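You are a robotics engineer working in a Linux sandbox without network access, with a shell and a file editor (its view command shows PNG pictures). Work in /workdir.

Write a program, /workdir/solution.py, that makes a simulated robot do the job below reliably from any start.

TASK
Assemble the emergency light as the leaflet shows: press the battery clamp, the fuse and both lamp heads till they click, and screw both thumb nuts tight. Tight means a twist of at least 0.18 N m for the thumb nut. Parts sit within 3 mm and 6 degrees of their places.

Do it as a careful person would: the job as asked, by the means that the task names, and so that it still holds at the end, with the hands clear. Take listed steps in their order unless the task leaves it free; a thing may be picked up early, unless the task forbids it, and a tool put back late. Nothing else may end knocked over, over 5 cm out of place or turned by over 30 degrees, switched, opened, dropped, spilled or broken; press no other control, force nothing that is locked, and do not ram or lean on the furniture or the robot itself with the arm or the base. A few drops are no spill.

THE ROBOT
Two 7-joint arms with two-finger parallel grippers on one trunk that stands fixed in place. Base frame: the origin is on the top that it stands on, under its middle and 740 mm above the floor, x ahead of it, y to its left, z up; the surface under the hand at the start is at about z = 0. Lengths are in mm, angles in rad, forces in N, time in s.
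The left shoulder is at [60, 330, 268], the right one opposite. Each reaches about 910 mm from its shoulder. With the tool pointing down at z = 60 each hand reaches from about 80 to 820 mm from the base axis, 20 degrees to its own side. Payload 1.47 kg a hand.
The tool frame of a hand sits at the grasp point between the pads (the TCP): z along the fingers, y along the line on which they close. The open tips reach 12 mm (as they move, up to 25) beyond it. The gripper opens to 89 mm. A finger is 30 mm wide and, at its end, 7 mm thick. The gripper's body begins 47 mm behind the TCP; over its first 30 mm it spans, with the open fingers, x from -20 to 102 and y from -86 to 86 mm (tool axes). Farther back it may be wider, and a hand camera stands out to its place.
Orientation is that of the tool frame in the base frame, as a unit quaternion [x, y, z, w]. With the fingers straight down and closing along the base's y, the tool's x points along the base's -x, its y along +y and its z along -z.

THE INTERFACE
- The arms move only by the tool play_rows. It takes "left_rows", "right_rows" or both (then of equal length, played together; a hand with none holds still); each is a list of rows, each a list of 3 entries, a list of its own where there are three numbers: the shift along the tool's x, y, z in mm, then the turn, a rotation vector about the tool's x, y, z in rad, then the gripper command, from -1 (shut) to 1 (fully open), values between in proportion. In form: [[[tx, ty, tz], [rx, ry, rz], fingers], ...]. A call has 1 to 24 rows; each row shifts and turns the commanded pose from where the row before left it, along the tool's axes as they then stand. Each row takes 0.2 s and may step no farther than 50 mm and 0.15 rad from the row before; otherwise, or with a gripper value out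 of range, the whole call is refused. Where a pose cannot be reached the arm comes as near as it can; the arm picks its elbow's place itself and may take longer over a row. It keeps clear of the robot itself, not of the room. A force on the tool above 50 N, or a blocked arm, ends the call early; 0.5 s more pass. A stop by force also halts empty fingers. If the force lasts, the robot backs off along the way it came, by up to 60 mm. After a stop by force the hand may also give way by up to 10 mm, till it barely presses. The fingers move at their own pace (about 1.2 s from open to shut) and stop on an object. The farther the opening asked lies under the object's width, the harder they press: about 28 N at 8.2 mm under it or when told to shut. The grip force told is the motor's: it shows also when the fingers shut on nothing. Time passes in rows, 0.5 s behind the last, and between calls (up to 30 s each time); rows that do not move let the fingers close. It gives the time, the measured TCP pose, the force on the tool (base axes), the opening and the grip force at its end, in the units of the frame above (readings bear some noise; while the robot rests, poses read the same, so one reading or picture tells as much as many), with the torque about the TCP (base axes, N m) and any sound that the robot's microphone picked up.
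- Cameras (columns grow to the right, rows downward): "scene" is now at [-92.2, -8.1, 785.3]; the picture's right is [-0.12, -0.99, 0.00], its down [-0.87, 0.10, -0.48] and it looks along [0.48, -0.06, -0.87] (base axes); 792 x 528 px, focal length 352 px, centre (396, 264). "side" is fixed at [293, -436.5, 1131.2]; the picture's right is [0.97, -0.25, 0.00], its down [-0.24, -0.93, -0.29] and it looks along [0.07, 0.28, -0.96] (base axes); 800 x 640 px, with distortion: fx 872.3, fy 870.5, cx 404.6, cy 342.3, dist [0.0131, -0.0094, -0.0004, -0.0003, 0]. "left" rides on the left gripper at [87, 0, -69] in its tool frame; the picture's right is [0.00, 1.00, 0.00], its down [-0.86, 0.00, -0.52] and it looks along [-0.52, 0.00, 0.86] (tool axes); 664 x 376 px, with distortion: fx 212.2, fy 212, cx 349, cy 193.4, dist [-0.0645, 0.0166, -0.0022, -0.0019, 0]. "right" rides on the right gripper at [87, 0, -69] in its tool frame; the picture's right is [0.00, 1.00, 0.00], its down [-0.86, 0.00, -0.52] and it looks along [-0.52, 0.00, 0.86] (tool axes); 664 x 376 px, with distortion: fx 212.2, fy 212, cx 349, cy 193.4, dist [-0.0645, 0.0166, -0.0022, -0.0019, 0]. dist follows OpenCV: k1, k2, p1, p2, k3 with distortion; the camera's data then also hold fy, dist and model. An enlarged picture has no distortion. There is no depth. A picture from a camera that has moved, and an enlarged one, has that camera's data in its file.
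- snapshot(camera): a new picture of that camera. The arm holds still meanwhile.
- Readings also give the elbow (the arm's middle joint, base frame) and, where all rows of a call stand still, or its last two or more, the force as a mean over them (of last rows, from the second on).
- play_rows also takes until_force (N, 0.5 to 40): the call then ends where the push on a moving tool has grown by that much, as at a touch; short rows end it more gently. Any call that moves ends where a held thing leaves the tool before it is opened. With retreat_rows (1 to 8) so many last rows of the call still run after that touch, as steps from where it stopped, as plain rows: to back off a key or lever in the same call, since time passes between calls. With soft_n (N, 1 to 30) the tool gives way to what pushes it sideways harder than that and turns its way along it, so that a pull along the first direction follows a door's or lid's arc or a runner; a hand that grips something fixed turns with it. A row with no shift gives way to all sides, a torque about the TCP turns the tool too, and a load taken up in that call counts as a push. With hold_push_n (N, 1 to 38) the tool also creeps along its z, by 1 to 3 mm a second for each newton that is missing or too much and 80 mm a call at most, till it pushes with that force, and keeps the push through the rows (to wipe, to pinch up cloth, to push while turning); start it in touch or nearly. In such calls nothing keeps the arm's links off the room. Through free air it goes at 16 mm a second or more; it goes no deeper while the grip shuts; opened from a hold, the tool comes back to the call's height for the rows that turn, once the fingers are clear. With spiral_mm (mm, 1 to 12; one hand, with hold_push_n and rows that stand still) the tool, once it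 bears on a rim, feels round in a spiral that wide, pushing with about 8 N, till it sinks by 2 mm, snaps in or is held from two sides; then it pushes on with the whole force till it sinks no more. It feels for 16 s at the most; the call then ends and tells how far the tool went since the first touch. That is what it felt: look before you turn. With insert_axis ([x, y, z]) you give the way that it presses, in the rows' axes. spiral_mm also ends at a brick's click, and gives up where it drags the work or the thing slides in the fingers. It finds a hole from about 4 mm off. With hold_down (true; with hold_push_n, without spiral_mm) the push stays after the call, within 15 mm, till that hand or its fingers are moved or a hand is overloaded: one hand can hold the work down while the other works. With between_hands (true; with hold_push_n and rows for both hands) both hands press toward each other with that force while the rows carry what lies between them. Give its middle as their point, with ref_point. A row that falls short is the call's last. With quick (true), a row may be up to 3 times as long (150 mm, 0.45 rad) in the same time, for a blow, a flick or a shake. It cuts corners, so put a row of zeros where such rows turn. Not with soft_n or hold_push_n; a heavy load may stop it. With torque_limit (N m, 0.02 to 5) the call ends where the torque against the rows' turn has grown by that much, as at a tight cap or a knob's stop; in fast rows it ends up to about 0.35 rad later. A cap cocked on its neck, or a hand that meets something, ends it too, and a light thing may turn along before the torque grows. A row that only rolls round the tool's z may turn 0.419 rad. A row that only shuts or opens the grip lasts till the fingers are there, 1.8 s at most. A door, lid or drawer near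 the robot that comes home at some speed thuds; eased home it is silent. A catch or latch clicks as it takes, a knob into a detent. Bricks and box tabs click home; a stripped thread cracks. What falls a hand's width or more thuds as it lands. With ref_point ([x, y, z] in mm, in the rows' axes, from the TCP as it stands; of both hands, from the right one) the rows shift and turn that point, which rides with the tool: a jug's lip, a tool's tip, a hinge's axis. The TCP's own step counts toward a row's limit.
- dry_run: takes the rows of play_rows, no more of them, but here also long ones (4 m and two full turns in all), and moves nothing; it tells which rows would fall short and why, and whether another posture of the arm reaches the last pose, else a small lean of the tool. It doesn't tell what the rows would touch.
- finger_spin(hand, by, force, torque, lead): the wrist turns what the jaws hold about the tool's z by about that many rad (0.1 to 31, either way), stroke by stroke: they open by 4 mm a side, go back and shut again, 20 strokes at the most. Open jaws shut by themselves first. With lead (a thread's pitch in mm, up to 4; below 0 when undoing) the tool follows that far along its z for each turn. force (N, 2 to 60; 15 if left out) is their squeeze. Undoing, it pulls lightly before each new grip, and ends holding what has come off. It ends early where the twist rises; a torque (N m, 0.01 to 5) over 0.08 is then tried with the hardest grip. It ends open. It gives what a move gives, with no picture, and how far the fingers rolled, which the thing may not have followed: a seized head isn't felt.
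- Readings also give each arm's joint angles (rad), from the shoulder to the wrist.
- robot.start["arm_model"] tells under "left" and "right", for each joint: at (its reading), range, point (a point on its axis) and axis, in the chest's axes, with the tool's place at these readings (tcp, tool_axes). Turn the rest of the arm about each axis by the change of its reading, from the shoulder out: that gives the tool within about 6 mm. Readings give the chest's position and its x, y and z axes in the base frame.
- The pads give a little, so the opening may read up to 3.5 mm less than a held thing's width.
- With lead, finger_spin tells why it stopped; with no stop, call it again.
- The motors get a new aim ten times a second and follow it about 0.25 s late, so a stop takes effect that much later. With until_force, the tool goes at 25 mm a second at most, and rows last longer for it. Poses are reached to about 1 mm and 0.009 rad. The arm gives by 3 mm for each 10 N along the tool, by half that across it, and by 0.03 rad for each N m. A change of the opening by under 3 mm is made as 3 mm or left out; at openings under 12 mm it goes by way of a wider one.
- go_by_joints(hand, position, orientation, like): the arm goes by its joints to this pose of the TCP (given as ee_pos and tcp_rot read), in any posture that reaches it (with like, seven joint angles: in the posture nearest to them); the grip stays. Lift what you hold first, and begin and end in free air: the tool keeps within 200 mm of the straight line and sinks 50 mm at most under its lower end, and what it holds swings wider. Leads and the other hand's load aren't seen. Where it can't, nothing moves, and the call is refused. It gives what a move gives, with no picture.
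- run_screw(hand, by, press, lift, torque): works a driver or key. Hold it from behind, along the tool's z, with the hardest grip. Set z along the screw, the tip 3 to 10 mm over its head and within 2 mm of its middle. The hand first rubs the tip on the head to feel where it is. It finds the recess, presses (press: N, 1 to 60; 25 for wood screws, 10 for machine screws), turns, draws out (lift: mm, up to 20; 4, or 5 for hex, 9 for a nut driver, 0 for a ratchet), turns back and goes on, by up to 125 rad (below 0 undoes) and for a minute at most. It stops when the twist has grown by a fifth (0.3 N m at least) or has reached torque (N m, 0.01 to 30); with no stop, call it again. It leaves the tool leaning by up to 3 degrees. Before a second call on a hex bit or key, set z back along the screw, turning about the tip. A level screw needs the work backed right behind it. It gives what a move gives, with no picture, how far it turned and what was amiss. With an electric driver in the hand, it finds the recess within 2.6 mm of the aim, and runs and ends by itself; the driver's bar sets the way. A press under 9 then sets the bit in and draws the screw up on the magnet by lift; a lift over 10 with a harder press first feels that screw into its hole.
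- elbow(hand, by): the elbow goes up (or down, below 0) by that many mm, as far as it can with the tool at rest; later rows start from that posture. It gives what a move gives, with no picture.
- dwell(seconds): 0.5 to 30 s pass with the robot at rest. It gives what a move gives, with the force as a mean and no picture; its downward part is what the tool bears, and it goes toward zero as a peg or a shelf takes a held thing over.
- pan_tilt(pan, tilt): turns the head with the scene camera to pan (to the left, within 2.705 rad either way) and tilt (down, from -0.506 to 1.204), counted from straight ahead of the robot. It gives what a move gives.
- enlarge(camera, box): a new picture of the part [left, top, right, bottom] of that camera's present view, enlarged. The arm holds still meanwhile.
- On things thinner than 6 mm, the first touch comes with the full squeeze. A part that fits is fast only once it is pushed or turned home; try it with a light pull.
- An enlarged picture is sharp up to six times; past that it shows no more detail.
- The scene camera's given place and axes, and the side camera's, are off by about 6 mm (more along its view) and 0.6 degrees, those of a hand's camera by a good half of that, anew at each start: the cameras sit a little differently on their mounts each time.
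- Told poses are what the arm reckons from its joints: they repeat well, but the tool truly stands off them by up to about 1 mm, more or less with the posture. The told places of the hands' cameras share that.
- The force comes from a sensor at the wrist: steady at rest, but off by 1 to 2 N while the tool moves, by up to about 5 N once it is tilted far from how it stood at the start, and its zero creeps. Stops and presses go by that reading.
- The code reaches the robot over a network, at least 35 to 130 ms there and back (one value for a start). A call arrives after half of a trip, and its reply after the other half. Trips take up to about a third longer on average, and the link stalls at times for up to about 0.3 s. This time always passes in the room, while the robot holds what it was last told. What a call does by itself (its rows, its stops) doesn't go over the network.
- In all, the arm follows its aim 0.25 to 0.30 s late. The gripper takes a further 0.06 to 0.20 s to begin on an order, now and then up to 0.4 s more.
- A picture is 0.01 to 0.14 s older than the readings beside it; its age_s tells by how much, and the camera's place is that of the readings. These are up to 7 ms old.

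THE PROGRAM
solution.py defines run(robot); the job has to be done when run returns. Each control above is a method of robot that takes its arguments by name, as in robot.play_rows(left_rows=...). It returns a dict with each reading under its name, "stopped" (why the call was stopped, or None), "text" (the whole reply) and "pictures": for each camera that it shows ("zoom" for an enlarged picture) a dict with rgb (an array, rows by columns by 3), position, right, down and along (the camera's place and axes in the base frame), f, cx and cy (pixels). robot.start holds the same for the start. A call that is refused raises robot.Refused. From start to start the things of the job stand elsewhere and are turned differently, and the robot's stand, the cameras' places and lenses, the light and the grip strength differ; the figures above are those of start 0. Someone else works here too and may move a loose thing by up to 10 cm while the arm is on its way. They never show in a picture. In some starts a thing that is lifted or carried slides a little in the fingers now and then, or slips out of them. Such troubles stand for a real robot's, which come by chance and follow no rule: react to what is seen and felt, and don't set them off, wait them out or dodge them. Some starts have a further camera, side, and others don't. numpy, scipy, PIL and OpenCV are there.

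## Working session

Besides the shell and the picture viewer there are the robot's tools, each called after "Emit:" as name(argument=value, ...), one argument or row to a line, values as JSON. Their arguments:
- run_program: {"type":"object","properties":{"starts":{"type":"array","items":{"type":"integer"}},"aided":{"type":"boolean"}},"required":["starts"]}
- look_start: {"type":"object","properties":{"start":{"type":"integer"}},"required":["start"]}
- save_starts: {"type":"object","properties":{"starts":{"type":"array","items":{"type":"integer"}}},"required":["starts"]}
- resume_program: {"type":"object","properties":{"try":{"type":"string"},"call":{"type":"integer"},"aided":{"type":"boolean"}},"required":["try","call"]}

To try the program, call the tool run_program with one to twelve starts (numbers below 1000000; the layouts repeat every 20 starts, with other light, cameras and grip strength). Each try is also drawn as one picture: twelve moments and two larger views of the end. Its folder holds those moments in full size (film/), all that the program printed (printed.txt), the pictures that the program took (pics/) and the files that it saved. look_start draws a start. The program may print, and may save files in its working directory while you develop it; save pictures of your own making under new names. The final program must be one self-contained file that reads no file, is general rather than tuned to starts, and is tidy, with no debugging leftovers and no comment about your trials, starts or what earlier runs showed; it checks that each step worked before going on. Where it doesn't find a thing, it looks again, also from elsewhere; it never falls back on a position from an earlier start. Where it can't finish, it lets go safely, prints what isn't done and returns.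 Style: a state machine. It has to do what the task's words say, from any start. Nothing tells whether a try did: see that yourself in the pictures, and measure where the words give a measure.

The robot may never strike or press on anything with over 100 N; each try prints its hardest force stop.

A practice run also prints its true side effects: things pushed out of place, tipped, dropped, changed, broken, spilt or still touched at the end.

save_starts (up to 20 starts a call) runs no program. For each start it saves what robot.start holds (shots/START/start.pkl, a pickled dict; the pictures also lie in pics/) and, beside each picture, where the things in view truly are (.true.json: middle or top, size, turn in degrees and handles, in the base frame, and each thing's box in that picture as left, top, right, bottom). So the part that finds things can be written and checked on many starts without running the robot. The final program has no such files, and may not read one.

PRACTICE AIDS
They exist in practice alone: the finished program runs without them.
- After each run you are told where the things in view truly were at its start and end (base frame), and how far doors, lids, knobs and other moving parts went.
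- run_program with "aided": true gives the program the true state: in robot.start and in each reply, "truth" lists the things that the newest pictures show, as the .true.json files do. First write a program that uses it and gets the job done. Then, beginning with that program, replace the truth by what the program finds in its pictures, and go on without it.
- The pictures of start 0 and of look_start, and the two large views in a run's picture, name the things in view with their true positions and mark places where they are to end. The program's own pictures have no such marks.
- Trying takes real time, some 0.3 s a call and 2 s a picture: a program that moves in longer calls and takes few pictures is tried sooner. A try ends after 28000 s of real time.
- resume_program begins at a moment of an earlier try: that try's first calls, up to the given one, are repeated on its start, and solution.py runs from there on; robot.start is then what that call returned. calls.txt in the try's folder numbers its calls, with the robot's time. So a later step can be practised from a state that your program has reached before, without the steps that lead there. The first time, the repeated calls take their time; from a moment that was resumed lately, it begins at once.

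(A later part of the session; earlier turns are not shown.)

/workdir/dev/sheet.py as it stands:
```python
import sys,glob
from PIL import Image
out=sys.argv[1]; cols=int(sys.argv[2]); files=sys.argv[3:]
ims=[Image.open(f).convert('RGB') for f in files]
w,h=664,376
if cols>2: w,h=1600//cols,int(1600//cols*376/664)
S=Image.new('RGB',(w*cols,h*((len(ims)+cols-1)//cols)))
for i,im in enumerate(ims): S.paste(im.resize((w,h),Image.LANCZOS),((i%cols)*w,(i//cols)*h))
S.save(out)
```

Emit:
run_program(
  starts=[0,10,11,12,13,14,15,16,17,18,19],
  aided=true,
)

```text
start 0: the program ran to its end; ended at 398 s after 300 calls; force stops 0; side effects: none; picture: runs/009_start0/film.png
truly, at the start (base frame, mm): emergency light housing middle [453.0, 46.0, 37.0], turned -90.0 degrees; backup battery middle [317.0, -316.0, 26.0], turned -95.0 degrees; charger board middle [325.0, -227.0, 18.0], turned -95.0 degrees; test plunger middle [389.0, -393.0, 29.0], turned -95.0 degrees; light cover middle [348.0, 282.0, 18.0], turned 1.0 degrees; battery clamp middle [311.0, -393.0, 20.0], turned -95.0 degrees; blade fuse middle [238.0, -355.0, 14.0], turned -95.0 degrees; thumb nut middle [251.0, -210.0, 11.0], turned -95.0 degrees; lamp head middle [403.0, -228.0, 33.0], turned -95.0 degrees; thumb nut middle [245.0, -280.0, 11.0], turned -95.0 degrees; lamp head middle [396.0, -313.0, 33.0], turned -95.0 degrees; light parts tray middle [323.0, -302.0, 10.0], turned -95.0 degrees; emergency light leaflet middle [585.0, -344.0, 133.0], turned -90.0 degrees
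truly, at the end (base frame, mm): emergency light housing middle [453.0, 46.0, 37.0], turned -90.0 degrees; backup battery middle [453.0, 86.0, 28.0], turned -90.0 degrees; charger board middle [454.0, 5.0, 26.0], turned -90.0 degrees; test plunger middle [389.0, -393.0, 29.0], turned -95.0 degrees; light cover middle [348.0, 282.0, 18.0], turned 1.0 degrees; battery clamp middle [453.0, 86.0, 38.0], turned -90.0 degrees; blade fuse middle [438.0, 5.0, 28.0], turned 90.0 degrees; thumb nut middle [251.0, -210.0, 11.0], turned -95.0 degrees; lamp head middle [403.0, -228.0, 33.0], turned -95.0 degrees; thumb nut middle [245.0, -280.0, 11.0], turned -95.0 degrees; lamp head middle [396.0, -313.0, 33.0], turned -95.0 degrees; light parts tray middle [323.0, -302.0, 10.0], turned -95.0 degrees; emergency light leaflet middle [585.0, -344.0, 133.0], turned -90.0 degrees
#51   TRUE held backup battery off(tool) [2.4, -0.8, -0.6] tilt 0 SLID
#236 Trouble in check: the fuse is not home
#242 Trouble in pick: the fuse is not where it was seen
#251 Trouble in pick: the fuse is not where it was seen
#257 Trouble in pick: the fuse is not where it was seen
#263 Trouble in pick: the fuse is not where it was seen
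#268 Trouble in find: the fuse does not show
#273 Trouble in find: the fuse does not show
#278 Trouble in find: the fuse does not show
#285 Trouble in pick: the fuse is not where it was seen
#291 Trouble in pick: the fuse is not where it was seen
#297 Trouble in pick: the fuse is not where it was seen
#300 Not done: fuse
#300 Not done: test plunger
#300 Not done: cover
#300 Not done: thumb nut
#300 Not done: thumb nut
#300 Not done: lamp head
#300 Not done: lamp head

start 10: the program ran to its end; ended at 937 s after 544 calls; force stops 0; side effects: none; picture: runs/009_start10/film.png
truly, at the start (base frame, mm): emergency light housing middle [504.0, 30.0, 37.0], turned -96.0 degrees; backup battery middle [385.0, -305.0, 26.0], turned -90.0 degrees; charger board middle [385.0, -215.0, 18.0], turned -90.0 degrees; test plunger middle [463.0, -375.0, 29.0], turned -90.0 degrees; light cover middle [410.0, 280.0, 18.0], turned -7.0 degrees; battery clamp middle [385.0, -382.0, 20.0], turned -90.0 degrees; blade fuse middle [310.0, -350.0, 14.0], turned -90.0 degrees; thumb nut middle [310.0, -205.0, 11.0], turned -90.0 degrees; lamp head middle [463.0, -210.0, 33.0], turned -90.0 degrees; thumb nut middle [310.0, -275.0, 11.0], turned -90.0 degrees; lamp head middle [463.0, -295.0, 33.0], turned -90.0 degrees; light parts tray middle [390.0, -290.0, 10.0], turned -90.0 degrees; emergency light leaflet middle [631.0, -389.0, 133.0], turned -90.0 degrees
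truly, at the end (base frame, mm): emergency light housing middle [503.0, 30.0, 37.0], turned -96.0 degrees; backup battery middle [507.0, 69.0, 28.0], turned -96.0 degrees; charger board middle [498.0, -11.0, 26.0], turned -96.0 degrees; test plunger middle [503.0, 30.0, 42.0], turned -96.0 degrees; light cover middle [502.0, 30.0, 42.0], turned 84.0 degrees; battery clamp middle [507.0, 70.0, 38.0], turned -96.0 degrees; blade fuse middle [482.0, -10.0, 28.0], turned -96.0 degrees; thumb nut middle [511.0, 111.0, 66.0], turned -121.0 degrees; lamp head middle [516.0, 157.0, 54.0], turned -96.0 degrees; thumb nut middle [494.0, -52.0, 66.0], turned -109.0 degrees; lamp head middle [489.0, -97.0, 54.0], turned -96.0 degrees; light parts tray middle [390.0, -290.0, 10.0], turned -90.0 degrees; emergency light leaflet middle [631.0, -389.0, 133.0], turned -90.0 degrees
#544 The emergency light is assembled.

start 11: the program ran to its end; ended at 376 s after 289 calls; force stops 0; side effects: none; picture: runs/009_start11/film.png
truly, at the start (base frame, mm): emergency light housing middle [497.0, 87.0, 37.0], turned -108.0 degrees; backup battery middle [384.0, -263.0, 26.0], turned -90.0 degrees; charger board middle [383.0, -173.0, 18.0], turned -90.0 degrees; test plunger middle [462.0, -333.0, 29.0], turned -90.0 degrees; light cover middle [390.0, 341.0, 18.0], turned -3.0 degrees; battery clamp middle [384.0, -340.0, 20.0], turned -90.0 degrees; blade fuse middle [309.0, -309.0, 14.0], turned -90.0 degrees; thumb nut middle [308.0, -164.0, 11.0], turned -90.0 degrees; lamp head middle [461.0, -168.0, 33.0], turned -90.0 degrees; thumb nut middle [308.0, -234.0, 11.0], turned -90.0 degrees; lamp head middle [462.0, -253.0, 33.0], turned -90.0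 degrees; light parts tray middle [389.0, -248.0, 10.0], turned -90.0 degrees; emergency light leaflet middle [622.0, -320.0, 133.0], turned -90.0 degrees
truly, at the end (base frame, mm): emergency light housing middle [497.0, 87.0, 37.0], turned -108.0 degrees; backup battery middle [509.0, 125.0, 28.0], turned -108.0 degrees; charger board middle [484.0, 49.0, 26.0], turned -108.0 degrees; test plunger middle [462.0, -333.0, 29.0], turned -90.0 degrees; light cover middle [390.0, 341.0, 18.0], turned -3.0 degrees; battery clamp middle [509.0, 125.0, 38.0], turned -108.0 degrees; blade fuse middle [333.0, -265.0, 7.0], turned 76.0 degrees; thumb nut middle [308.0, -164.0, 11.0], turned -90.0 degrees; lamp head middle [461.0, -168.0, 33.0], turned -90.0 degrees; thumb nut middle [308.0, -234.0, 11.0], turned -90.0 degrees; lamp head middle [462.0, -253.0, 33.0], turned -90.0 degrees; light parts tray middle [389.0, -248.0, 10.0], turned -90.0 degrees; emergency light leaflet middle [622.0, -320.0, 133.0], turned -90.0 degrees
#99   TRUE held battery clamp off(tool) [-0.2, 0.2, 4.1] tilt 0 SLID
#152   TRUE now charger board [362.0, -242.0, 18.0] yaw -97.0 tilt 0
#152 Trouble in pick: the charger board is not where it was seen
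#177   TRUE held charger board off(tool) [0.5, -0.1, 5.2] tilt 0 SLID
#215 Trouble in carry: stopped in row 5 (right hand): the held thing left the tool; the commanded pose is now the measured one
#219   TRUE now blade fuse [333.0, -265.0, 7.0] yaw 76.0 tilt 90
#223 Trouble in pick: the fuse is not where it was seen
#229 Trouble in pick: the fuse is not where it was seen
#235 Trouble in pick: the fuse is not where it was seen
#244 Trouble in pick: the fuse is not where it was seen
#250 Trouble in pick: the fuse is not where it was seen
#256 Trouble in pick: the fuse is not where it was seen
#265 Trouble in pick: the fuse is not where it was seen
#271 Trouble in pick: the fuse is not where it was seen
#277 Trouble in pick: the fuse is not where it was seen
#286 Trouble in pick: the fuse is not where it was seen
#289 Not done: fuse
#289 Not done: test plunger
#289 Not done: cover
#289 Not done: thumb nut
#289 Not done: thumb nut
#289 Not done: lamp head
#289 Not done: lamp head

start 12: the program ran to its end; ended at 302 s after 222 calls; force stops 0; side effects: none; picture: runs/009_start12/film.png
truly, at the start (base frame, mm): emergency light housing middle [455.0, 43.0, 37.0], turned -78.0 degrees; backup battery middle [316.0, -303.0, 26.0], turned -92.0 degrees; charger board middle [320.0, -213.0, 18.0], turned -92.0 degrees; test plunger middle [391.0, -377.0, 29.0], turned -92.0 degrees; light cover middle [341.0, 296.0, 18.0], turned 10.0 degrees; battery clamp middle [313.0, -380.0, 20.0], turned -92.0 degrees; blade fuse middle [240.0, -345.0, 14.0], turned -92.0 degrees; thumb nut middle [246.0, -200.0, 11.0], turned -92.0 degrees; lamp head middle [399.0, -212.0, 33.0], turned -92.0 degrees; thumb nut middle [243.0, -270.0, 11.0], turned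 -92.0 degrees; lamp head middle [395.0, -297.0, 33.0], turned -92.0 degrees; light parts tray middle [322.0, -289.0, 10.0], turned -92.0 degrees; emergency light leaflet middle [581.0, -366.0, 133.0], turned -89.0 degrees
truly, at the end (base frame, mm): emergency light housing middle [455.0, 43.0, 37.0], turned -78.0 degrees; backup battery middle [447.0, 81.0, 28.0], turned -78.0 degrees; charger board middle [463.0, 2.0, 26.0], turned -78.0 degrees; test plunger middle [392.0, -377.0, 29.0], turned -92.0 degrees; light cover middle [341.0, 296.0, 18.0], turned 10.0 degrees; battery clamp middle [447.0, 82.0, 38.0], turned -78.0 degrees; blade fuse middle [240.0, -346.0, 14.0], turned -92.0 degrees; thumb nut middle [246.0, -201.0, 11.0], turned -92.0 degrees; lamp head middle [398.0, -212.0, 33.0], turned -92.0 degrees; thumb nut middle [243.0, -271.0, 11.0], turned -92.0 degrees; lamp head middle [395.0, -297.0, 33.0], turned -92.0 degrees; light parts tray middle [322.0, -289.0, 10.0], turned -92.0 degrees; emergency light leaflet middle [581.0, -366.0, 133.0], turned -89.0 degrees
#203    #203 go_by_joints REFUSED it found no way there; nothing moved
#203 Trouble in carry: it found no way there; nothing moved
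#204    #204 go_by_joints REFUSED it found no way there; nothing moved
#204 Trouble in carry: it found no way there; nothing moved
#205    #205 go_by_joints REFUSED it found no way there; nothing moved
#205 Trouble in carry: it found no way there; nothing moved
#206    #206 go_by_joints REFUSED it found no way there; nothing moved
#206 Trouble in carry: it found no way there; nothing moved
#207    #207 go_by_joints REFUSED it found no way there; nothing moved
#207 Trouble in carry: it found no way there; nothing moved
#208    #208 go_by_joints REFUSED it found no way there; nothing moved
#208 Trouble in carry: it found no way there; nothing moved
#209    #209 go_by_joints REFUSED it found no way there; nothing moved
#209 Trouble in carry: it found no way there; nothing moved
#210    #210 go_by_joints REFUSED it found no way there; nothing moved
#210 Trouble in carry: it found no way there; nothing moved
#211    #211 go_by_joints REFUSED it found no way there; nothing moved
#211 Trouble in carry: it found no way there; nothing moved
#212    #212 go_by_joints REFUSED it found no way there; nothing moved
#212 Trouble in carry: it found no way there; nothing moved
#213    #213 go_by_joints REFUSED it found no way there; nothing moved
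#213 Trouble in carry: it found no way there; nothing moved
#222 Not done: fuse
#222 Not done: test plunger
#222 Not done: cover
#222 Not done: thumb nut
#222 Not done: thumb nut
#222 Not done: lamp head
#222 Not done: lamp head

start 13: the program ran to its end; ended at 998 s after 561 calls; force stops 0; side effects: none; picture: runs/009_start13/film.png
truly, at the start (base frame, mm): emergency light housing middle [496.0, 76.0, 37.0], turned -88.0 degrees; backup battery middle [378.0, -266.0, 26.0], turned -87.0 degrees; charger board middle [373.0, -176.0, 18.0], turned -87.0 degrees; test plunger middle [460.0, -332.0, 29.0], turned -87.0 degrees; light cover middle [394.0, 338.0, 18.0], turned -9.0 degrees; battery clamp middle [382.0, -343.0, 20.0], turned -87.0 degrees; blade fuse middle [306.0, -315.0, 14.0], turned -87.0 degrees; thumb nut middle [298.0, -170.0, 11.0], turned -87.0 degrees; lamp head middle [451.0, -167.0, 33.0], turned -87.0 degrees; thumb nut middle [301.0, -240.0, 11.0], turned -87.0 degrees; lamp head middle [455.0, -252.0, 33.0], turned -87.0 degrees; light parts tray middle [382.0, -251.0, 10.0], turned -87.0 degrees; emergency light leaflet middle [622.0, -320.0, 133.0], turned -90.0 degrees
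truly, at the end (base frame, mm): emergency light housing middle [493.0, 77.0, 37.0], turned -87.0 degrees; backup battery middle [491.0, 116.0, 28.0], turned -87.0 degrees; charger board middle [496.0, 36.0, 26.0], turned -87.0 degrees; test plunger middle [493.0, 76.0, 42.0], turned -84.0 degrees; light cover middle [493.0, 76.0, 42.0], turned 93.0 degrees; battery clamp middle [491.0, 117.0, 38.0], turned -87.0 degrees; blade fuse middle [480.0, 35.0, 28.0], turned -87.0 degrees; thumb nut middle [489.0, 159.0, 66.0], turned -83.0 degrees; lamp head middle [487.0, 204.0, 54.0], turned -84.0 degrees; thumb nut middle [498.0, -5.0, 66.0], turned -103.0 degrees; lamp head middle [500.0, -51.0, 54.0], turned -84.0 degrees; light parts tray middle [382.0, -251.0, 10.0], turned -87.0 degrees; emergency light leaflet middle [622.0, -320.0, 133.0], turned -90.0 degrees
#39   TRUE now backup battery [335.0, -288.0, 26.0] yaw -87.0 tilt 0
#39 Trouble in pick: the battery is not where it was seen
#471   TRUE held lamp head off(tool) [2.2, -0.1, -1.1] tilt 0 SLID
#472   TRUE held lamp head off(tool) [2.2, -0.2, -0.6] tilt 0 SLID
#561 The emergency light is assembled.

start 14: the program ran to its end; ended at 1026 s after 566 calls; force stops 0; side effects: none; picture: runs/009_start14/film.png
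truly, at the start (base frame, mm): emergency light housing middle [505.0, 81.0, 37.0], turned -103.0 degrees; backup battery middle [362.0, -263.0, 26.0], turned -84.0 degrees; charger board middle [353.0, -173.0, 18.0], turned -84.0 degrees; test plunger middle [447.0, -324.0, 29.0], turned -84.0 degrees; light cover middle [392.0, 327.0, 18.0], turned -3.0 degrees; battery clamp middle [370.0, -339.0, 20.0], turned -84.0 degrees; blade fuse middle [292.0, -316.0, 14.0], turned -84.0 degrees; thumb nut middle [277.0, -171.0, 11.0], turned -84.0 degrees; lamp head middle [430.0, -160.0, 33.0], turned -84.0 degrees; thumb nut middle [285.0, -241.0, 11.0], turned -84.0 degrees; lamp head middle [439.0, -245.0, 33.0], turned -84.0 degrees; light parts tray middle [366.0, -247.0, 10.0], turned -84.0 degrees; emergency light leaflet middle [621.0, -321.0, 133.0], turned -88.0 degrees
truly, at the end (base frame, mm): emergency light housing middle [505.0, 81.0, 37.0], turned -102.0 degrees; backup battery middle [513.0, 120.0, 28.0], turned -102.0 degrees; charger board middle [496.0, 40.0, 26.0], turned -103.0 degrees; test plunger middle [505.0, 81.0, 42.0], turned -95.0 degrees; light cover middle [505.0, 81.0, 42.0], turned 78.0 degrees; battery clamp middle [514.0, 120.0, 38.0], turned -102.0 degrees; blade fuse middle [481.0, 44.0, 28.0], turned -103.0 degrees; thumb nut middle [523.0, 161.0, 66.0], turned -114.0 degrees; lamp head middle [533.0, 206.0, 54.0], turned -96.0 degrees; thumb nut middle [487.0, 1.0, 66.0], turned -113.0 degrees; lamp head middle [477.0, -44.0, 54.0], turned -96.0 degrees; light parts tray middle [366.0, -247.0, 10.0], turned -84.0 degrees; emergency light leaflet middle [621.0, -321.0, 133.0], turned -88.0 degrees
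#299   TRUE now light cover [436.0, 358.0, 18.0] yaw -3.0 tilt 0
#299 Trouble in pick: the cover is not where it was seen
#566 The emergency light is assembled.

start 15: the program ran to its end; ended at 318 s after 245 calls; force stops 0; side effects: none; picture: runs/009_start15/film.png
truly, at the start (base frame, mm): emergency light housing middle [491.0, -15.0, 37.0], turned -94.0 degrees; backup battery middle [365.0, -367.0, 26.0], turned -84.0 degrees; charger board middle [356.0, -278.0, 18.0], turned -84.0 degrees; test plunger middle [450.0, -429.0, 29.0], turned -84.0 degrees; light cover middle [400.0, 225.0, 18.0], turned 4.0 degrees; battery clamp middle [373.0, -444.0, 20.0], turned -84.0 degrees; blade fuse middle [295.0, -420.0, 14.0], turned -84.0 degrees; thumb nut middle [281.0, -275.0, 11.0], turned -84.0 degrees; lamp head middle [434.0, -265.0, 33.0], turned -84.0 degrees; thumb nut middle [288.0, -345.0, 11.0], turned -84.0 degrees; lamp head middle [442.0, -350.0, 33.0], turned -84.0 degrees; emergency light leaflet middle [622.0, -420.0, 133.0], turned -90.0 degrees; light parts tray middle [369.0, -352.0, 10.0], turned -84.0 degrees
truly, at the end (base frame, mm): emergency light housing middle [491.0, -15.0, 37.0], turned -94.0 degrees; backup battery middle [494.0, 25.0, 28.0], turned -94.0 degrees; charger board middle [488.0, -56.0, 26.0], turned -94.0 degrees; test plunger middle [450.0, -429.0, 29.0], turned -84.0 degrees; light cover middle [400.0, 225.0, 18.0], turned 4.0 degrees; battery clamp middle [494.0, 25.0, 38.0], turned -94.0 degrees; blade fuse middle [295.0, -420.0, 14.0], turned -84.0 degrees; thumb nut middle [281.0, -275.0, 11.0], turned -84.0 degrees; lamp head middle [434.0, -265.0, 33.0], turned -84.0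 degrees; thumb nut middle [288.0, -345.0, 11.0], turned -84.0 degrees; lamp head middle [442.0, -350.0, 33.0], turned -84.0 degrees; light parts tray middle [369.0, -352.0, 10.0], turned -84.0 degrees; emergency light leaflet middle [622.0, -420.0, 133.0], turned -90.0 degrees
#193 Trouble in pick: no hand reaches both the fuse and its seat
#197 Trouble in pick: the fuse is not where it was seen
#203 Trouble in pick: the fuse is not where it was seen
#208 Trouble in pick: no hand reaches both the fuse and its seat
#212 Trouble in pick: the fuse is not where it was seen
#218 Trouble in pick: the fuse is not where it was seen
#223 Trouble in pick: no hand reaches both the fuse and its seat
#227 Trouble in pick: the fuse is not where it was seen
#233 Trouble in pick: the fuse is not where it was seen
#238 Trouble in pick: no hand reaches both the fuse and its seat
#242 Trouble in pick: the fuse is not where it was seen
#245 Not done: fuse
#245 Not done: test plunger
#245 Not done: cover
#245 Not done: thumb nut
#245 Not done: thumb nut
#245 Not done: lamp head
#245 Not done: lamp head

start 16: the program ran to its end; ended at 981 s after 542 calls; force stops 0; side effects: none; picture: runs/009_start16/film.png
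truly, at the start (base frame, mm): emergency light housing middle [448.0, 42.0, 37.0], turned -87.0 degrees; backup battery middle [313.0, -310.0, 26.0], turned -90.0 degrees; charger board middle [313.0, -220.0, 18.0], turned -90.0 degrees; test plunger middle [392.0, -379.0, 29.0], turned -90.0 degrees; light cover middle [351.0, 277.0, 18.0], turned 0.0 degrees; battery clamp middle [314.0, -387.0, 20.0], turned -90.0 degrees; blade fuse middle [239.0, -356.0, 14.0], turned -90.0 degrees; thumb nut middle [238.0, -211.0, 11.0], turned -90.0 degrees; lamp head middle [391.0, -214.0, 33.0], turned -90.0 degrees; thumb nut middle [238.0, -281.0, 11.0], turned -90.0 degrees; lamp head middle [391.0, -299.0, 33.0], turned -90.0 degrees; light parts tray middle [318.0, -295.0, 10.0], turned -90.0 degrees; emergency light leaflet middle [563.0, -366.0, 133.0], turned -90.0 degrees
truly, at the end (base frame, mm): emergency light housing middle [447.0, 42.0, 37.0], turned -87.0 degrees; backup battery middle [445.0, 82.0, 28.0], turned -87.0 degrees; charger board middle [449.0, 1.0, 26.0], turned -87.0 degrees; test plunger middle [447.0, 42.0, 42.0], turned -86.0 degrees; light cover middle [447.0, 42.0, 42.0], turned 93.0 degrees; battery clamp middle [445.0, 82.0, 38.0], turned -87.0 degrees; blade fuse middle [433.0, 0.0, 28.0], turned 92.0 degrees; thumb nut middle [443.0, 124.0, 66.0], turned -95.0 degrees; lamp head middle [440.0, 170.0, 54.0], turned -87.0 degrees; thumb nut middle [451.0, -40.0, 66.0], turned 72.0 degrees; lamp head middle [454.0, -86.0, 54.0], turned -83.0 degrees; light parts tray middle [318.0, -295.0, 10.0], turned -90.0 degrees; emergency light leaflet middle [563.0, -366.0, 133.0], turned -90.0 degrees
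#98   TRUE held battery clamp off(tool) [-0.6, 0.3, 7.8] tilt 1 SLID
#542 The emergency light is assembled.

start 17: the program ran to its end; ended at 998 s after 572 calls; force stops 0; side effects: none; picture: runs/009_start17/film.png
truly, at the start (base frame, mm): emergency light housing middle [499.0, 85.0, 37.0], turned -89.0 degrees; backup battery middle [362.0, -255.0, 26.0], turned -90.0 degrees; charger board middle [363.0, -165.0, 18.0], turned -90.0 degrees; test plunger middle [440.0, -325.0, 29.0], turned -90.0 degrees; light cover middle [408.0, 349.0, 18.0], turned -3.0 degrees; battery clamp middle [362.0, -332.0, 20.0], turned -90.0 degrees; blade fuse middle [287.0, -299.0, 14.0], turned -90.0 degrees; thumb nut middle [288.0, -154.0, 11.0], turned -90.0 degrees; lamp head middle [441.0, -160.0, 33.0], turned -90.0 degrees; thumb nut middle [287.0, -224.0, 11.0], turned -90.0 degrees; lamp head middle [440.0, -245.0, 33.0], turned -90.0 degrees; light parts tray middle [367.0, -240.0, 10.0], turned -90.0 degrees; emergency light leaflet middle [625.0, -306.0, 133.0], turned -90.0 degrees
truly, at the end (base frame, mm): emergency light housing middle [497.0, 86.0, 37.0], turned -88.0 degrees; backup battery middle [496.0, 126.0, 28.0], turned -88.0 degrees; charger board middle [499.0, 45.0, 26.0], turned -88.0 degrees; test plunger middle [497.0, 86.0, 42.0], turned -89.0 degrees; light cover middle [497.0, 87.0, 42.0], turned 92.0 degrees; battery clamp middle [496.0, 126.0, 38.0], turned -88.0 degrees; blade fuse middle [483.0, 45.0, 28.0], turned -89.0 degrees; thumb nut middle [495.0, 168.0, 66.0], turned -113.0 degrees; lamp head middle [494.0, 214.0, 54.0], turned -89.0 degrees; thumb nut middle [499.0, 4.0, 66.0], turned -100.0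 degrees; lamp head middle [501.0, -42.0, 54.0], turned -88.0 degrees; light parts tray middle [367.0, -240.0, 10.0], turned -90.0 degrees; emergency light leaflet middle [625.0, -306.0, 133.0], turned -90.0 degrees
#372 Trouble in insert: the thumb nut stops 12.8 mm short
#572 The emergency light is assembled.

start 18: the program ran to its end; ended at 1032 s after 555 calls; force stops 0; side effects: none; picture: runs/009_start18/film.png
truly, at the start (base frame, mm): emergency light housing middle [493.0, 86.0, 37.0], turned -86.0 degrees; backup battery middle [385.0, -255.0, 26.0], turned -90.0 degrees; charger board middle [385.0, -165.0, 18.0], turned -90.0 degrees; test plunger middle [463.0, -325.0, 29.0], turned -90.0 degrees; light cover middle [387.0, 341.0, 18.0], turned -6.0 degrees; battery clamp middle [385.0, -332.0, 20.0], turned -90.0 degrees; blade fuse middle [310.0, -300.0, 14.0], turned -90.0 degrees; thumb nut middle [310.0, -155.0, 11.0], turned -90.0 degrees; lamp head middle [463.0, -160.0, 33.0], turned -90.0 degrees; thumb nut middle [310.0, -225.0, 11.0], turned -90.0 degrees; lamp head middle [463.0, -245.0, 33.0], turned -90.0 degrees; emergency light leaflet middle [629.0, -324.0, 133.0], turned -90.0 degrees; light parts tray middle [390.0, -240.0, 10.0], turned -90.0 degrees
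truly, at the end (base frame, mm): emergency light housing middle [490.0, 87.0, 37.0], turned -85.0 degrees; backup battery middle [486.0, 126.0, 28.0], turned -85.0 degrees; charger board middle [494.0, 45.0, 26.0], turned -85.0 degrees; test plunger middle [490.0, 87.0, 42.0], turned -85.0 degrees; light cover middle [489.0, 87.0, 42.0], turned 95.0 degrees; battery clamp middle [486.0, 127.0, 38.0], turned -85.0 degrees; blade fuse middle [478.0, 44.0, 28.0], turned -86.0 degrees; thumb nut middle [483.0, 169.0, 66.0], turned -110.0 degrees; lamp head middle [479.0, 214.0, 54.0], turned -85.0 degrees; thumb nut middle [497.0, 5.0, 66.0], turned -106.0 degrees; lamp head middle [500.0, -41.0, 54.0], turned -85.0 degrees; light parts tray middle [390.0, -240.0, 10.0], turned -90.0 degrees; emergency light leaflet middle [629.0, -324.0, 133.0], turned -90.0 degrees
#555 The emergency light is assembled.

start 19: the program ran to its end; ended at 993 s after 558 calls; force stops 0; side effects: none; picture: runs/009_start19/film.png
truly, at the start (base frame, mm): emergency light housing middle [481.0, 95.0, 37.0], turned -97.0 degrees; backup battery middle [382.0, -264.0, 26.0], turned -90.0 degrees; charger board middle [381.0, -174.0, 18.0], turned -90.0 degrees; test plunger middle [461.0, -333.0, 29.0], turned -90.0 degrees; light cover middle [400.0, 353.0, 18.0], turned 6.0 degrees; battery clamp middle [383.0, -341.0, 20.0], turned -90.0 degrees; blade fuse middle [307.0, -309.0, 14.0], turned -90.0 degrees; thumb nut middle [306.0, -164.0, 11.0], turned -90.0 degrees; lamp head middle [459.0, -168.0, 33.0], turned -90.0 degrees; thumb nut middle [307.0, -234.0, 11.0], turned -90.0 degrees; lamp head middle [460.0, -253.0, 33.0], turned -90.0 degrees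; light parts tray middle [387.0, -249.0, 10.0], turned -90.0 degrees; emergency light leaflet middle [629.0, -299.0, 133.0], turned -89.0 degrees
truly, at the end (base frame, mm): emergency light housing middle [480.0, 95.0, 37.0], turned -97.0 degrees; backup battery middle [485.0, 135.0, 28.0], turned -97.0 degrees; charger board middle [476.0, 54.0, 26.0], turned -97.0 degrees; test plunger middle [480.0, 95.0, 42.0], turned -74.0 degrees; light cover middle [480.0, 96.0, 42.0], turned 83.0 degrees; battery clamp middle [485.0, 135.0, 38.0], turned -97.0 degrees; blade fuse middle [460.0, 56.0, 28.0], turned -98.0 degrees; thumb nut middle [490.0, 177.0, 66.0], turned -113.0 degrees; lamp head middle [495.0, 222.0, 54.0], turned -89.0 degrees; thumb nut middle [470.0, 14.0, 66.0], turned -112.0 degrees; lamp head middle [465.0, -32.0, 54.0], turned -94.0 degrees; light parts tray middle [387.0, -249.0, 10.0], turned -90.0 degrees; emergency light leaflet middle [629.0, -299.0, 133.0], turned -89.0 degrees
#47   TRUE held backup battery off(tool) [0.0, -0.4, 3.1] tilt 0 SLID
#558 The emergency light is assembled.
```

```bash
cd /workdir; awk '/== insert fuse/,/== back_off/' runs/009_start0/trace.txt | cut -c1-200 | head -50; echo; awk '/== find fuse/,0' runs/009_start11/trace.txt | cut -c1-220 | head -32; echo; awk '/== find fuse/,0' runs/009_start15/trace.txt | cut -c1-220 | head -8;  echo; awk '/== find fuse/,0' runs/009_start12/trace.txt | cut -c1-220 | head -22
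```

```text
== insert fuse #211
   #212 t291 r rows/move{'until_force': 5} p[438.1, 12.9, 72.6] F[0.5, -0.3, 0.4] gap 5.2/26.6 
  TRUE held blade fuse off(tool) [-0.5, 1.0, -0.6] tilt 0 
  fit/sight_held d [0.04, -0.02, 0.22] r[-0.0, 0.004, 0.0] at [438.0, 4.2, 35.8] share 0.98 n44 d061 0.0s
  locate/sight_housing d [0.33, -0.1, -0.1] r[0.0, 0.0, -0.0] at [454.5, 45.5, -0.1] share 0.91 n189 d062 0.2s
  fit/sight_housing d [-0.03, -0.06, -0.03] r[0.0, -0.0, -0.0] at [454.6, 45.5, -0.1] share 0.87 n68 d063 0.0s
   #214 t293 r rows/move{'until_force': 5} p[438.4, 13.0, 67.1] F[0.2, -0.3, 0.3] gap 5.2/26.9 
   #215 t294 r rows/press p[438.5, 13.1, 65.8] F[0.0, -0.4, 0.2] gap 5.2/26.5 
   #216 t294 r rows/press p[438.5, 13.1, 64.5] F[0.2, -0.5, 0.2] gap 5.2/26.6 
   #217 t295 r rows/press p[438.6, 13.2, 62.2] F[0.3, -0.3, 0.2] gap 5.2/26.8 
   #218 t296 r rows/press p[438.8, 13.0, 61.7] F[0.0, -1.0, 1.1] gap 5.2/27.0 
   #219 t297 r rows/press p[438.8, 13.1, 60.9] F[-0.4, -1.6, 3.8] gap 5.2/26.0 
   #220 t298 r rows/press p[438.6, 12.9, 60.6] F[1.1, 0.1, 5.2] gap 5.2/26.2 
   #221 t298 r rows/press p[438.2, 12.5, 60.3] F[1.4, -0.1, 6.7] gap 5.2/26.1 
   #222 t299 r rows/press p[438.1, 12.5, 60.0] F[2.3, 1.3, 8.4] gap 5.2/27.0 
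   #223 t300 r rows/press p[438.0, 12.5, 59.8] F[1.1, 0.2, 12.3] gap 5.2/27.0 
   #224 t301 r rows/press p[438.0, 12.6, 59.4] F[0.0, -1.0, 16.4] gap 5.2/26.6 
   #225 t302 r rows/press p[438.0, 12.6, 59.3] F[1.3, 0.0, 18.0] gap 5.2/26.6 
   #226 t303 r rows/press p[438.0, 12.6, 58.2] F[0.6, -0.8, 20.2] gap 5.2/26.6 
   #227 t303 r rows/press p[438.0, 12.7, 57.8] F[-0.8, -1.6, 23.4] gap 5.2/26.4 
   #228 t304 r rows/press p[438.0, 12.7, 57.2] F[-1.3, -1.7, 27.1] gap 5.2/27.4 
   #229 t305 r rows/press p[438.2, 12.6, 53.9] F[0.8, 1.4, 22.4] gap 5.2/26.8 heard: snap
   #230 t306 r rows/press p[438.1, 12.5, 54.2] F[1.0, -0.1, -0.8] gap 5.2/26.7 
   #231 t308 r rows/set_gap p[437.7, 12.7, 54.6] F[-2.3, -0.3, 0.7] gap 13.7/0.0 
== check fuse #231
   #232 t310 r rows/move p[438.3, 12.5, 73.7] F[0.6, -0.2, -0.1] gap 14.1/0.1 
  TRUE now blade fuse [438.0, 5.0, 28.0] yaw 90.0 tilt 0
   #234 t312 r rows/move p[438.0, 12.7, 97.8] F[0.5, -0.4, 0.1] gap 14.1/0.0 
   #235 t314 r rows/move p[437.9, 12.8, 138.4] F[0.3, -0.4, 0.1] gap 14.1/0.0 
  locate/sight_housing d [-0.48, 0.12, -0.07] r[-0.0, 0.0, 0.0] at [454.5, 45.0, -0.1] share 0.92 n315 d064 0.2s
  fit/sight_housing d [0.09, 0.03, -0.01] r[0.0, 0.0, 0.0] at [454.4, 45.1, -0.1] share 0.92 n141 d065 0.0s
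  fit/check d [0.0, -0.37, -0.3] r[0.001, -0.0, -0.006] share 0.95 n134 d066
  fit/check d [0.38, -0.42, -2.04] r[0.001, 0.001, -0.008] share 0.95 n134 d067
  fit/check d [0.45, -0.44, -2.35] r[0.001, 0.001, -0.006] share 0.97 n134 d068
  fit/check d [0.84, -0.52, -4.15] r[0.002, 0.001, -0.001] share 1.00 n134 d069
Trouble in check: the fuse is not home
== back_off fuse #236

== find fuse #199
   #200 t262 r rows/move p[495.1, 44.6, 150.4] F[0.6, 0.1, -0.2] gap 29.1/0.0 
   #201 t264 r go_by_joints/next_view p[359.8, -350.2, 300.0] F[0.4, 0.0, 0.1] gap 29.1/0.0 
   #202 t265 r rows/travel p[360.2, -349.9, 299.9] F[0.4, 0.0, -0.1] gap 29.1/0.1 
  spot fuse [(0.75, [310.0, -309.0, 4.0], 1.6), (0.58, [288.0, -130.0, 4.0], 0.0), (0.57, [308.0, -130.0, 4.0], 0.0)] d061 0.2s
== pick fuse #203
   #204 t266 r go_by_joints/pick p[309.9, -308.9, 139.4] F[0.3, 0.2, -0.2] gap 29.1/0.0 
   #205 t267 r rows/travel p[310.0, -309.1, 139.6] F[0.3, 0.2, -0.2] gap 29.1/0.0 
   #206 t268 r rows/set_gap p[310.0, -309.1, 139.6] F[0.3, 0.1, 0.0] gap 18.2/0.1 
  fit/sight_part d [0.05, -0.71, 0.11] r[0.001, -0.0, -0.018] at [309.3, -309.1, 4.1] share 1.00 n123 d062 0.0s
  locate/sight_part d [0.05, -0.72, 0.1] r[0.0, -0.0, -0.02] at [309.3, -309.1, 4.1] share 1.00 n123 d063 0.3s
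   #208 t270 r rows/move p[309.0, -309.2, 139.3] F[0.3, 0.2, 0.2] gap 18.2/0.0 
   #209 t274 r rows/move{'until_force': 5} p[309.0, -309.2, 59.0] F[0.5, 0.3, -0.2] gap 18.2/0.1 
  fit/sight_part d [-0.08, -0.05, 0.0] r[-0.001, 0.001, 0.002] at [309.2, -309.0, 4.0] share 0.99 n123 d064 0.0s
   #211 t276 r rows/move p[309.4, -308.9, 55.2] F[0.6, 0.1, -0.3] gap 18.2/0.0 
   #212 t278 r rows/move{'until_force': 5} p[309.2, -308.9, 38.3] F[0.7, 0.1, -0.6] gap 18.2/0.0 
   #213 t279 r rows/set_gap p[309.2, -308.9, 38.2] F[0.5, 0.2, -0.4] gap 5.1/26.4 
== carry fuse #213
   #214 t281 r rows/move p[309.2, -309.1, 62.5] F[0.5, 0.5, -0.1] gap 5.1/27.2 
   #215 t283 r rows/move p[308.6, -309.3, 134.1] F[0.0, 0.1, -0.2] gap 0.0/21.1 stopped in row 5 (right hand): the held thing left the tool; the commanded pose is now the measured one
Trouble in carry: stopped in row 5 (right hand): the held thing left the tool; the commanded pose is now the measured one
== back_off fuse #215
   #216 t284 r rows/move p[308.6, -309.4, 149.5] F[0.6, 0.3, -0.1] gap 0.0/20.8 
== find fuse #216
   #217 t286 r go_by_joints/next_view p[360.1, -350.1, 300.6] F[0.6, 0.4, 0.4] gap 0.0/20.9 
   #218 t287 r rows/travel p[359.9, -350.3, 300.4] F[0.5, 0.1, 0.3] gap 0.0/21.2 
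  TRUE now blade fuse [333.0, -265.0, 7.0] yaw 76.0 tilt 90
  spot fuse [(0.56, [331.0, -129.0, 4.0], 0.0), (0.56, [288.0, -130.0, 4.0], 0.0), (0.56, [352.0, -129.0, 4.0], 0.0)] d065 0.2s
== pick fuse #219
   #220 t291 r go_by_joints/pick p[331.5, -128.8, 139.2] F[0.4, 0.0, -0.2] gap 0.0/21.3 
   #221 t292 r rows/travel p[331.2, -128.6, 139.1] F[0.3, -0.1, -0.3] gap 0.0/20.8 
   #222 t293 r rows/set_gap p[331.2, -128.6, 139.1] F[0.4, 0.0, -0.2] gap 17.9/0.1 

== find fuse #189
   #190 t245 r rows/move p[500.2, -57.2, 150.5] F[0.3, -0.1, 0.3] gap 29.3/0.1 
   #191 t247 r go_by_joints/next_view p[359.7, -350.0, 300.0] F[0.3, -0.6, -0.1] gap 29.3/0.1 
   #192 t248 r rows/travel p[360.0, -349.7, 299.9] F[0.1, -0.6, 0.2] gap 29.3/0.0 
  spot fuse [(0.57, [258.0, -239.0, 4.0], 0.2), (0.55, [286.0, -236.0, 4.0], 0.2), (0.55, [334.0, -231.0, 4.0], 0.2)] d053 0.2s
== pick fuse #193
Trouble in pick: no hand reaches both the fuse and its seat
== back_off fuse #193

== find fuse #186
   #187 t258 r rows/move p[476.1, 3.3, 149.9] F[0.2, 0.1, -0.1] gap 29.2/0.1 
   #188 t260 r go_by_joints/next_view p[359.8, -350.2, 300.3] F[-0.2, -0.3, 0.4] gap 29.2/0.1 
   #189 t261 r rows/travel p[360.1, -350.2, 300.3] F[0.0, 0.1, 0.0] gap 29.2/0.0 
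  spot fuse [(0.66, [240.0, -345.0, 4.0], 1.4), (0.39, [230.0, -163.0, 4.0], 0.0), (0.36, [351.0, -168.0, 4.0], 0.0)] d054 0.2s
== pick fuse #190
   #191 t264 r go_by_joints/pick p[238.3, -352.8, 142.9] F[0.1, 0.4, -0.3] gap 29.2/0.1 
   #192 t265 r rows/travel p[238.7, -353.0, 143.4] F[0.1, 0.1, -0.3] gap 29.2/0.1 
   #193 t266 r rows/set_gap p[238.7, -353.0, 143.4] F[0.2, 0.1, -0.1] gap 18.1/0.0 
  fit/sight_part d [0.24, -0.21, 0.02] r[-0.0, 0.001, 0.047] at [239.7, -345.2, 4.0] share 0.74 n74 d055 0.0s
  locate/sight_part d [0.23, -0.01, 0.05] r[-0.0, 0.001, 0.127] at [240.0, -345.2, 4.1] share 1.00 n74 d056 0.2s
   #195 t268 r rows/move p[239.8, -353.9, 143.3] F[0.2, 0.0, 0.5] gap 18.1/0.2 
   #196 t272 r rows/move{'until_force': 5} p[239.4, -353.7, 62.3] F[0.3, -0.2, 0.3] gap 18.1/0.1 
  fit/sight_part d [0.0, -0.26, 0.05] r[-0.004, 0.001, 0.001] at [239.6, -345.2, 4.1] share 0.96 n74 d057 0.0s
   #198 t274 r rows/move p[238.4, -354.1, 57.6] F[0.3, 0.2, 0.1] gap 18.1/0.1 
   #199 t276 r rows/move{'until_force': 5} p[239.3, -353.6, 41.8] F[0.2, -0.1, 0.2] gap 18.1/0.2 
   #200 t278 r rows/set_gap p[239.3, -353.7, 41.8] F[0.1, 0.0, 0.3] gap 5.1/26.4 
== carry fuse #200
   #201 t280 r rows/move p[239.1, -353.7, 64.7] F[0.2, -0.1, -0.3] gap 5.1/26.4 
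   #202 t282 r rows/move p[239.4, -353.9, 142.0] F[0.4, 0.1, 0.1] gap 5.1/27.0 
   #203 go_by_joints REFUSED it found no way there; nothing moved
Trouble in carry: it found no way there; nothing moved
```

```bash
cd /workdir && for r in 11 16 19; do echo == $r; grep -B6 -A3 SLID runs/009_start$r/trace.txt | cut -c1-190 | head -42; done
```

```text
== 11
   #94 t140 r rows/set_gap p[384.5, -340.2, 40.6] F[0.3, 0.6, 0.2] gap 32.6/27.7 
== carry battery clamp #94
   #95 t142 r rows/move p[384.4, -340.0, 64.2] F[0.6, 0.4, 0.1] gap 32.6/27.6 
   #96 t144 r rows/move p[384.3, -339.9, 141.0] F[0.1, 0.3, -0.4] gap 32.6/27.6 
   #97 t147 r go_by_joints/carry p[510.1, 124.8, 142.3] F[0.3, 0.2, -0.1] gap 32.6/27.5 
   #98 t149 r rows/travel p[508.9, 125.3, 141.0] F[0.6, 0.3, -0.2] gap 32.6/28.1 
  TRUE held battery clamp off(tool) [-0.2, 0.2, 4.1] tilt 0 SLID
  fit/sight_held d [-0.01, 0.05, -0.23] r[0.0, -0.0, -0.0] at [508.9, 125.3, 104.2] share 0.15 n142 d030 0.0s
  locate/sight_held d [0.08, -0.01, -4.1] r[-0.0, 0.002, -0.001] at [508.8, 125.2, 100.3] share 0.99 n146 d031 0.3s
  TRUE held battery clamp off(tool) [-0.1, 0.2, 0.0] tilt 0 
--
  TRUE held charger board off(tool) [-0.3, -0.2, -0.6] tilt 0 
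  locate/sight_housing d [-0.14, -0.04, 0.03] r[0.0, 0.0, 0.0] at [497.0, 87.2, 0.0] share 0.79 n299 d051 0.1s
  fit/sight_housing d [0.01, 0.0, 0.0] r[0.0, 0.0, -0.0] at [497.0, 87.2, 0.0] share 0.98 n227 d052 0.0s
   #175 t234 r rows/move p[495.7, 44.5, 143.4] F[0.4, 0.4, -1.1] gap 20.8/27.7 
== insert charger board #175
   #176 t238 r rows/move{'until_force': 5} p[495.3, 44.8, 69.1] F[0.5, 0.1, -1.0] gap 20.8/28.1 
  TRUE held charger board off(tool) [0.5, -0.1, 5.2] tilt 0 SLID
  fit/sight_held d [-0.01, -0.02, 0.0] r[-0.004, -0.0, 0.003] at [483.8, 48.4, 30.3] share 0.28 n276 d053 0.0s
  locate/sight_held d [-0.12, 0.08, -5.13] r[-0.0, -0.009, 0.002] at [484.0, 48.3, 25.1] share 0.87 n284 d054 0.3s
  locate/sight_housing d [0.52, -0.01, 0.03] r[0.0, 0.0, 0.0] at [496.8, 86.7, 0.0] share 0.92 n291 d055 0.1s
== 16
   #93 t138 r rows/set_gap p[312.9, -386.9, 40.2] F[0.0, 0.0, 0.5] gap 32.9/27.5 
== carry battery clamp #93
   #94 t140 r rows/move p[313.7, -387.2, 64.1] F[0.0, 0.0, -0.1] gap 32.9/28.1 
   #95 t141 r rows/move p[313.1, -387.1, 140.5] F[0.2, -0.2, -0.1] gap 32.9/28.1 
   #96 t144 r go_by_joints/carry p[445.5, 79.8, 141.3] F[0.1, -0.2, 0.1] gap 32.9/28.0 
   #97 t146 r rows/travel p[444.7, 81.6, 141.3] F[0.1, -0.2, 0.1] gap 32.9/28.0 
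  TRUE held battery clamp off(tool) [-0.6, 0.3, 7.8] tilt 1 SLID
  fit/sight_held d [0.07, -0.05, -0.03] r[-0.0, -0.001, 0.0] at [444.7, 81.5, 105.1] share 0.25 n192 d031 0.0s
  locate/sight_held d [1.51, -0.1, -8.05] r[0.0, -0.002, -0.0] at [444.7, 80.0, 97.1] share 0.94 n152 d032 0.5s
  TRUE held battery clamp off(tool) [1.0, 0.4, -0.2] tilt 1 
== 19
   #42 t80 r rows/set_gap p[382.4, -264.2, 51.0] F[0.0, -0.2, 0.2] gap 24.0/27.6 
== carry battery #42
   #43 t82 r rows/move p[382.4, -263.9, 74.6] F[0.0, -0.2, -1.4] gap 24.0/27.8 
   #44 t84 r rows/move p[382.3, -263.9, 152.1] F[0.0, -0.1, -1.3] gap 24.0/28.1 
   #45 t87 r go_by_joints/carry p[486.3, 133.3, 151.6] F[-0.1, -0.3, -1.2] gap 24.0/27.8 
   #46 t88 r rows/travel p[485.3, 134.5, 152.1] F[-0.1, -0.1, -1.4] gap 24.0/28.1 
  TRUE held backup battery off(tool) [0.0, -0.4, 3.1] tilt 0 SLID
  fit/sight_held d [0.14, -0.07, -0.65] r[0.001, -0.007, 0.0] at [485.3, 134.7, 104.4] share 0.34 n209 d016 0.0s
  locate/sight_held d [0.4, -0.07, -2.69] r[0.001, -0.005, 0.0] at [485.3, 134.5, 102.4] share 0.83 n209 d017 0.4s
  TRUE held backup battery off(tool) [0.5, -0.3, 0.4] tilt 0 
```

```bash
cd /workdir && python3 dev/sheet.py tmp/s.jpg 2 runs/009_start15/d053*.jpg runs/009_start11/d065*.jpg $(ls runs/009_start10/d*spot*lamp*.jpg | head -1) $(ls runs/009_start10/d*spot*housing*.jpg | head -1); grep -h 'TRUE now blade' runs/00[789]*/trace.txt | head -30
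```

```text
  TRUE now blade fuse [489.0, 35.0, 26.0] yaw -70.0 tilt 5
  TRUE now blade fuse [478.0, 37.0, 26.0] yaw 84.0 tilt 2
  TRUE now blade fuse [486.0, 34.0, 28.0] yaw 83.0 tilt 0
  TRUE now blade fuse [484.0, 23.0, 26.0] yaw 97.0 tilt 2
  TRUE now blade fuse [469.0, -52.0, 28.0] yaw -98.0 tilt 0
  TRUE now blade fuse [475.0, 30.0, 28.0] yaw -96.0 tilt 0
  TRUE now blade fuse [466.0, 30.0, 28.0] yaw -91.0 tilt 0
  TRUE now blade fuse [438.0, 5.0, 28.0] yaw 90.0 tilt 0
  TRUE now blade fuse [484.0, -9.0, 28.0] yaw -96.0 tilt 0
  TRUE now blade fuse [333.0, -265.0, 7.0] yaw 76.0 tilt 90
  TRUE now blade fuse [482.0, 35.0, 28.0] yaw -88.0 tilt 0
  TRUE now blade fuse [481.0, 44.0, 28.0] yaw -103.0 tilt 0
  TRUE now blade fuse [434.0, 0.0, 28.0] yaw 93.0 tilt 1
  TRUE now blade fuse [484.0, 44.0, 28.0] yaw -90.0 tilt 0
  TRUE now blade fuse [480.0, 43.0, 28.0] yaw -87.0 tilt 0
  TRUE now blade fuse [460.0, 56.0, 28.0] yaw -98.0 tilt 0
```

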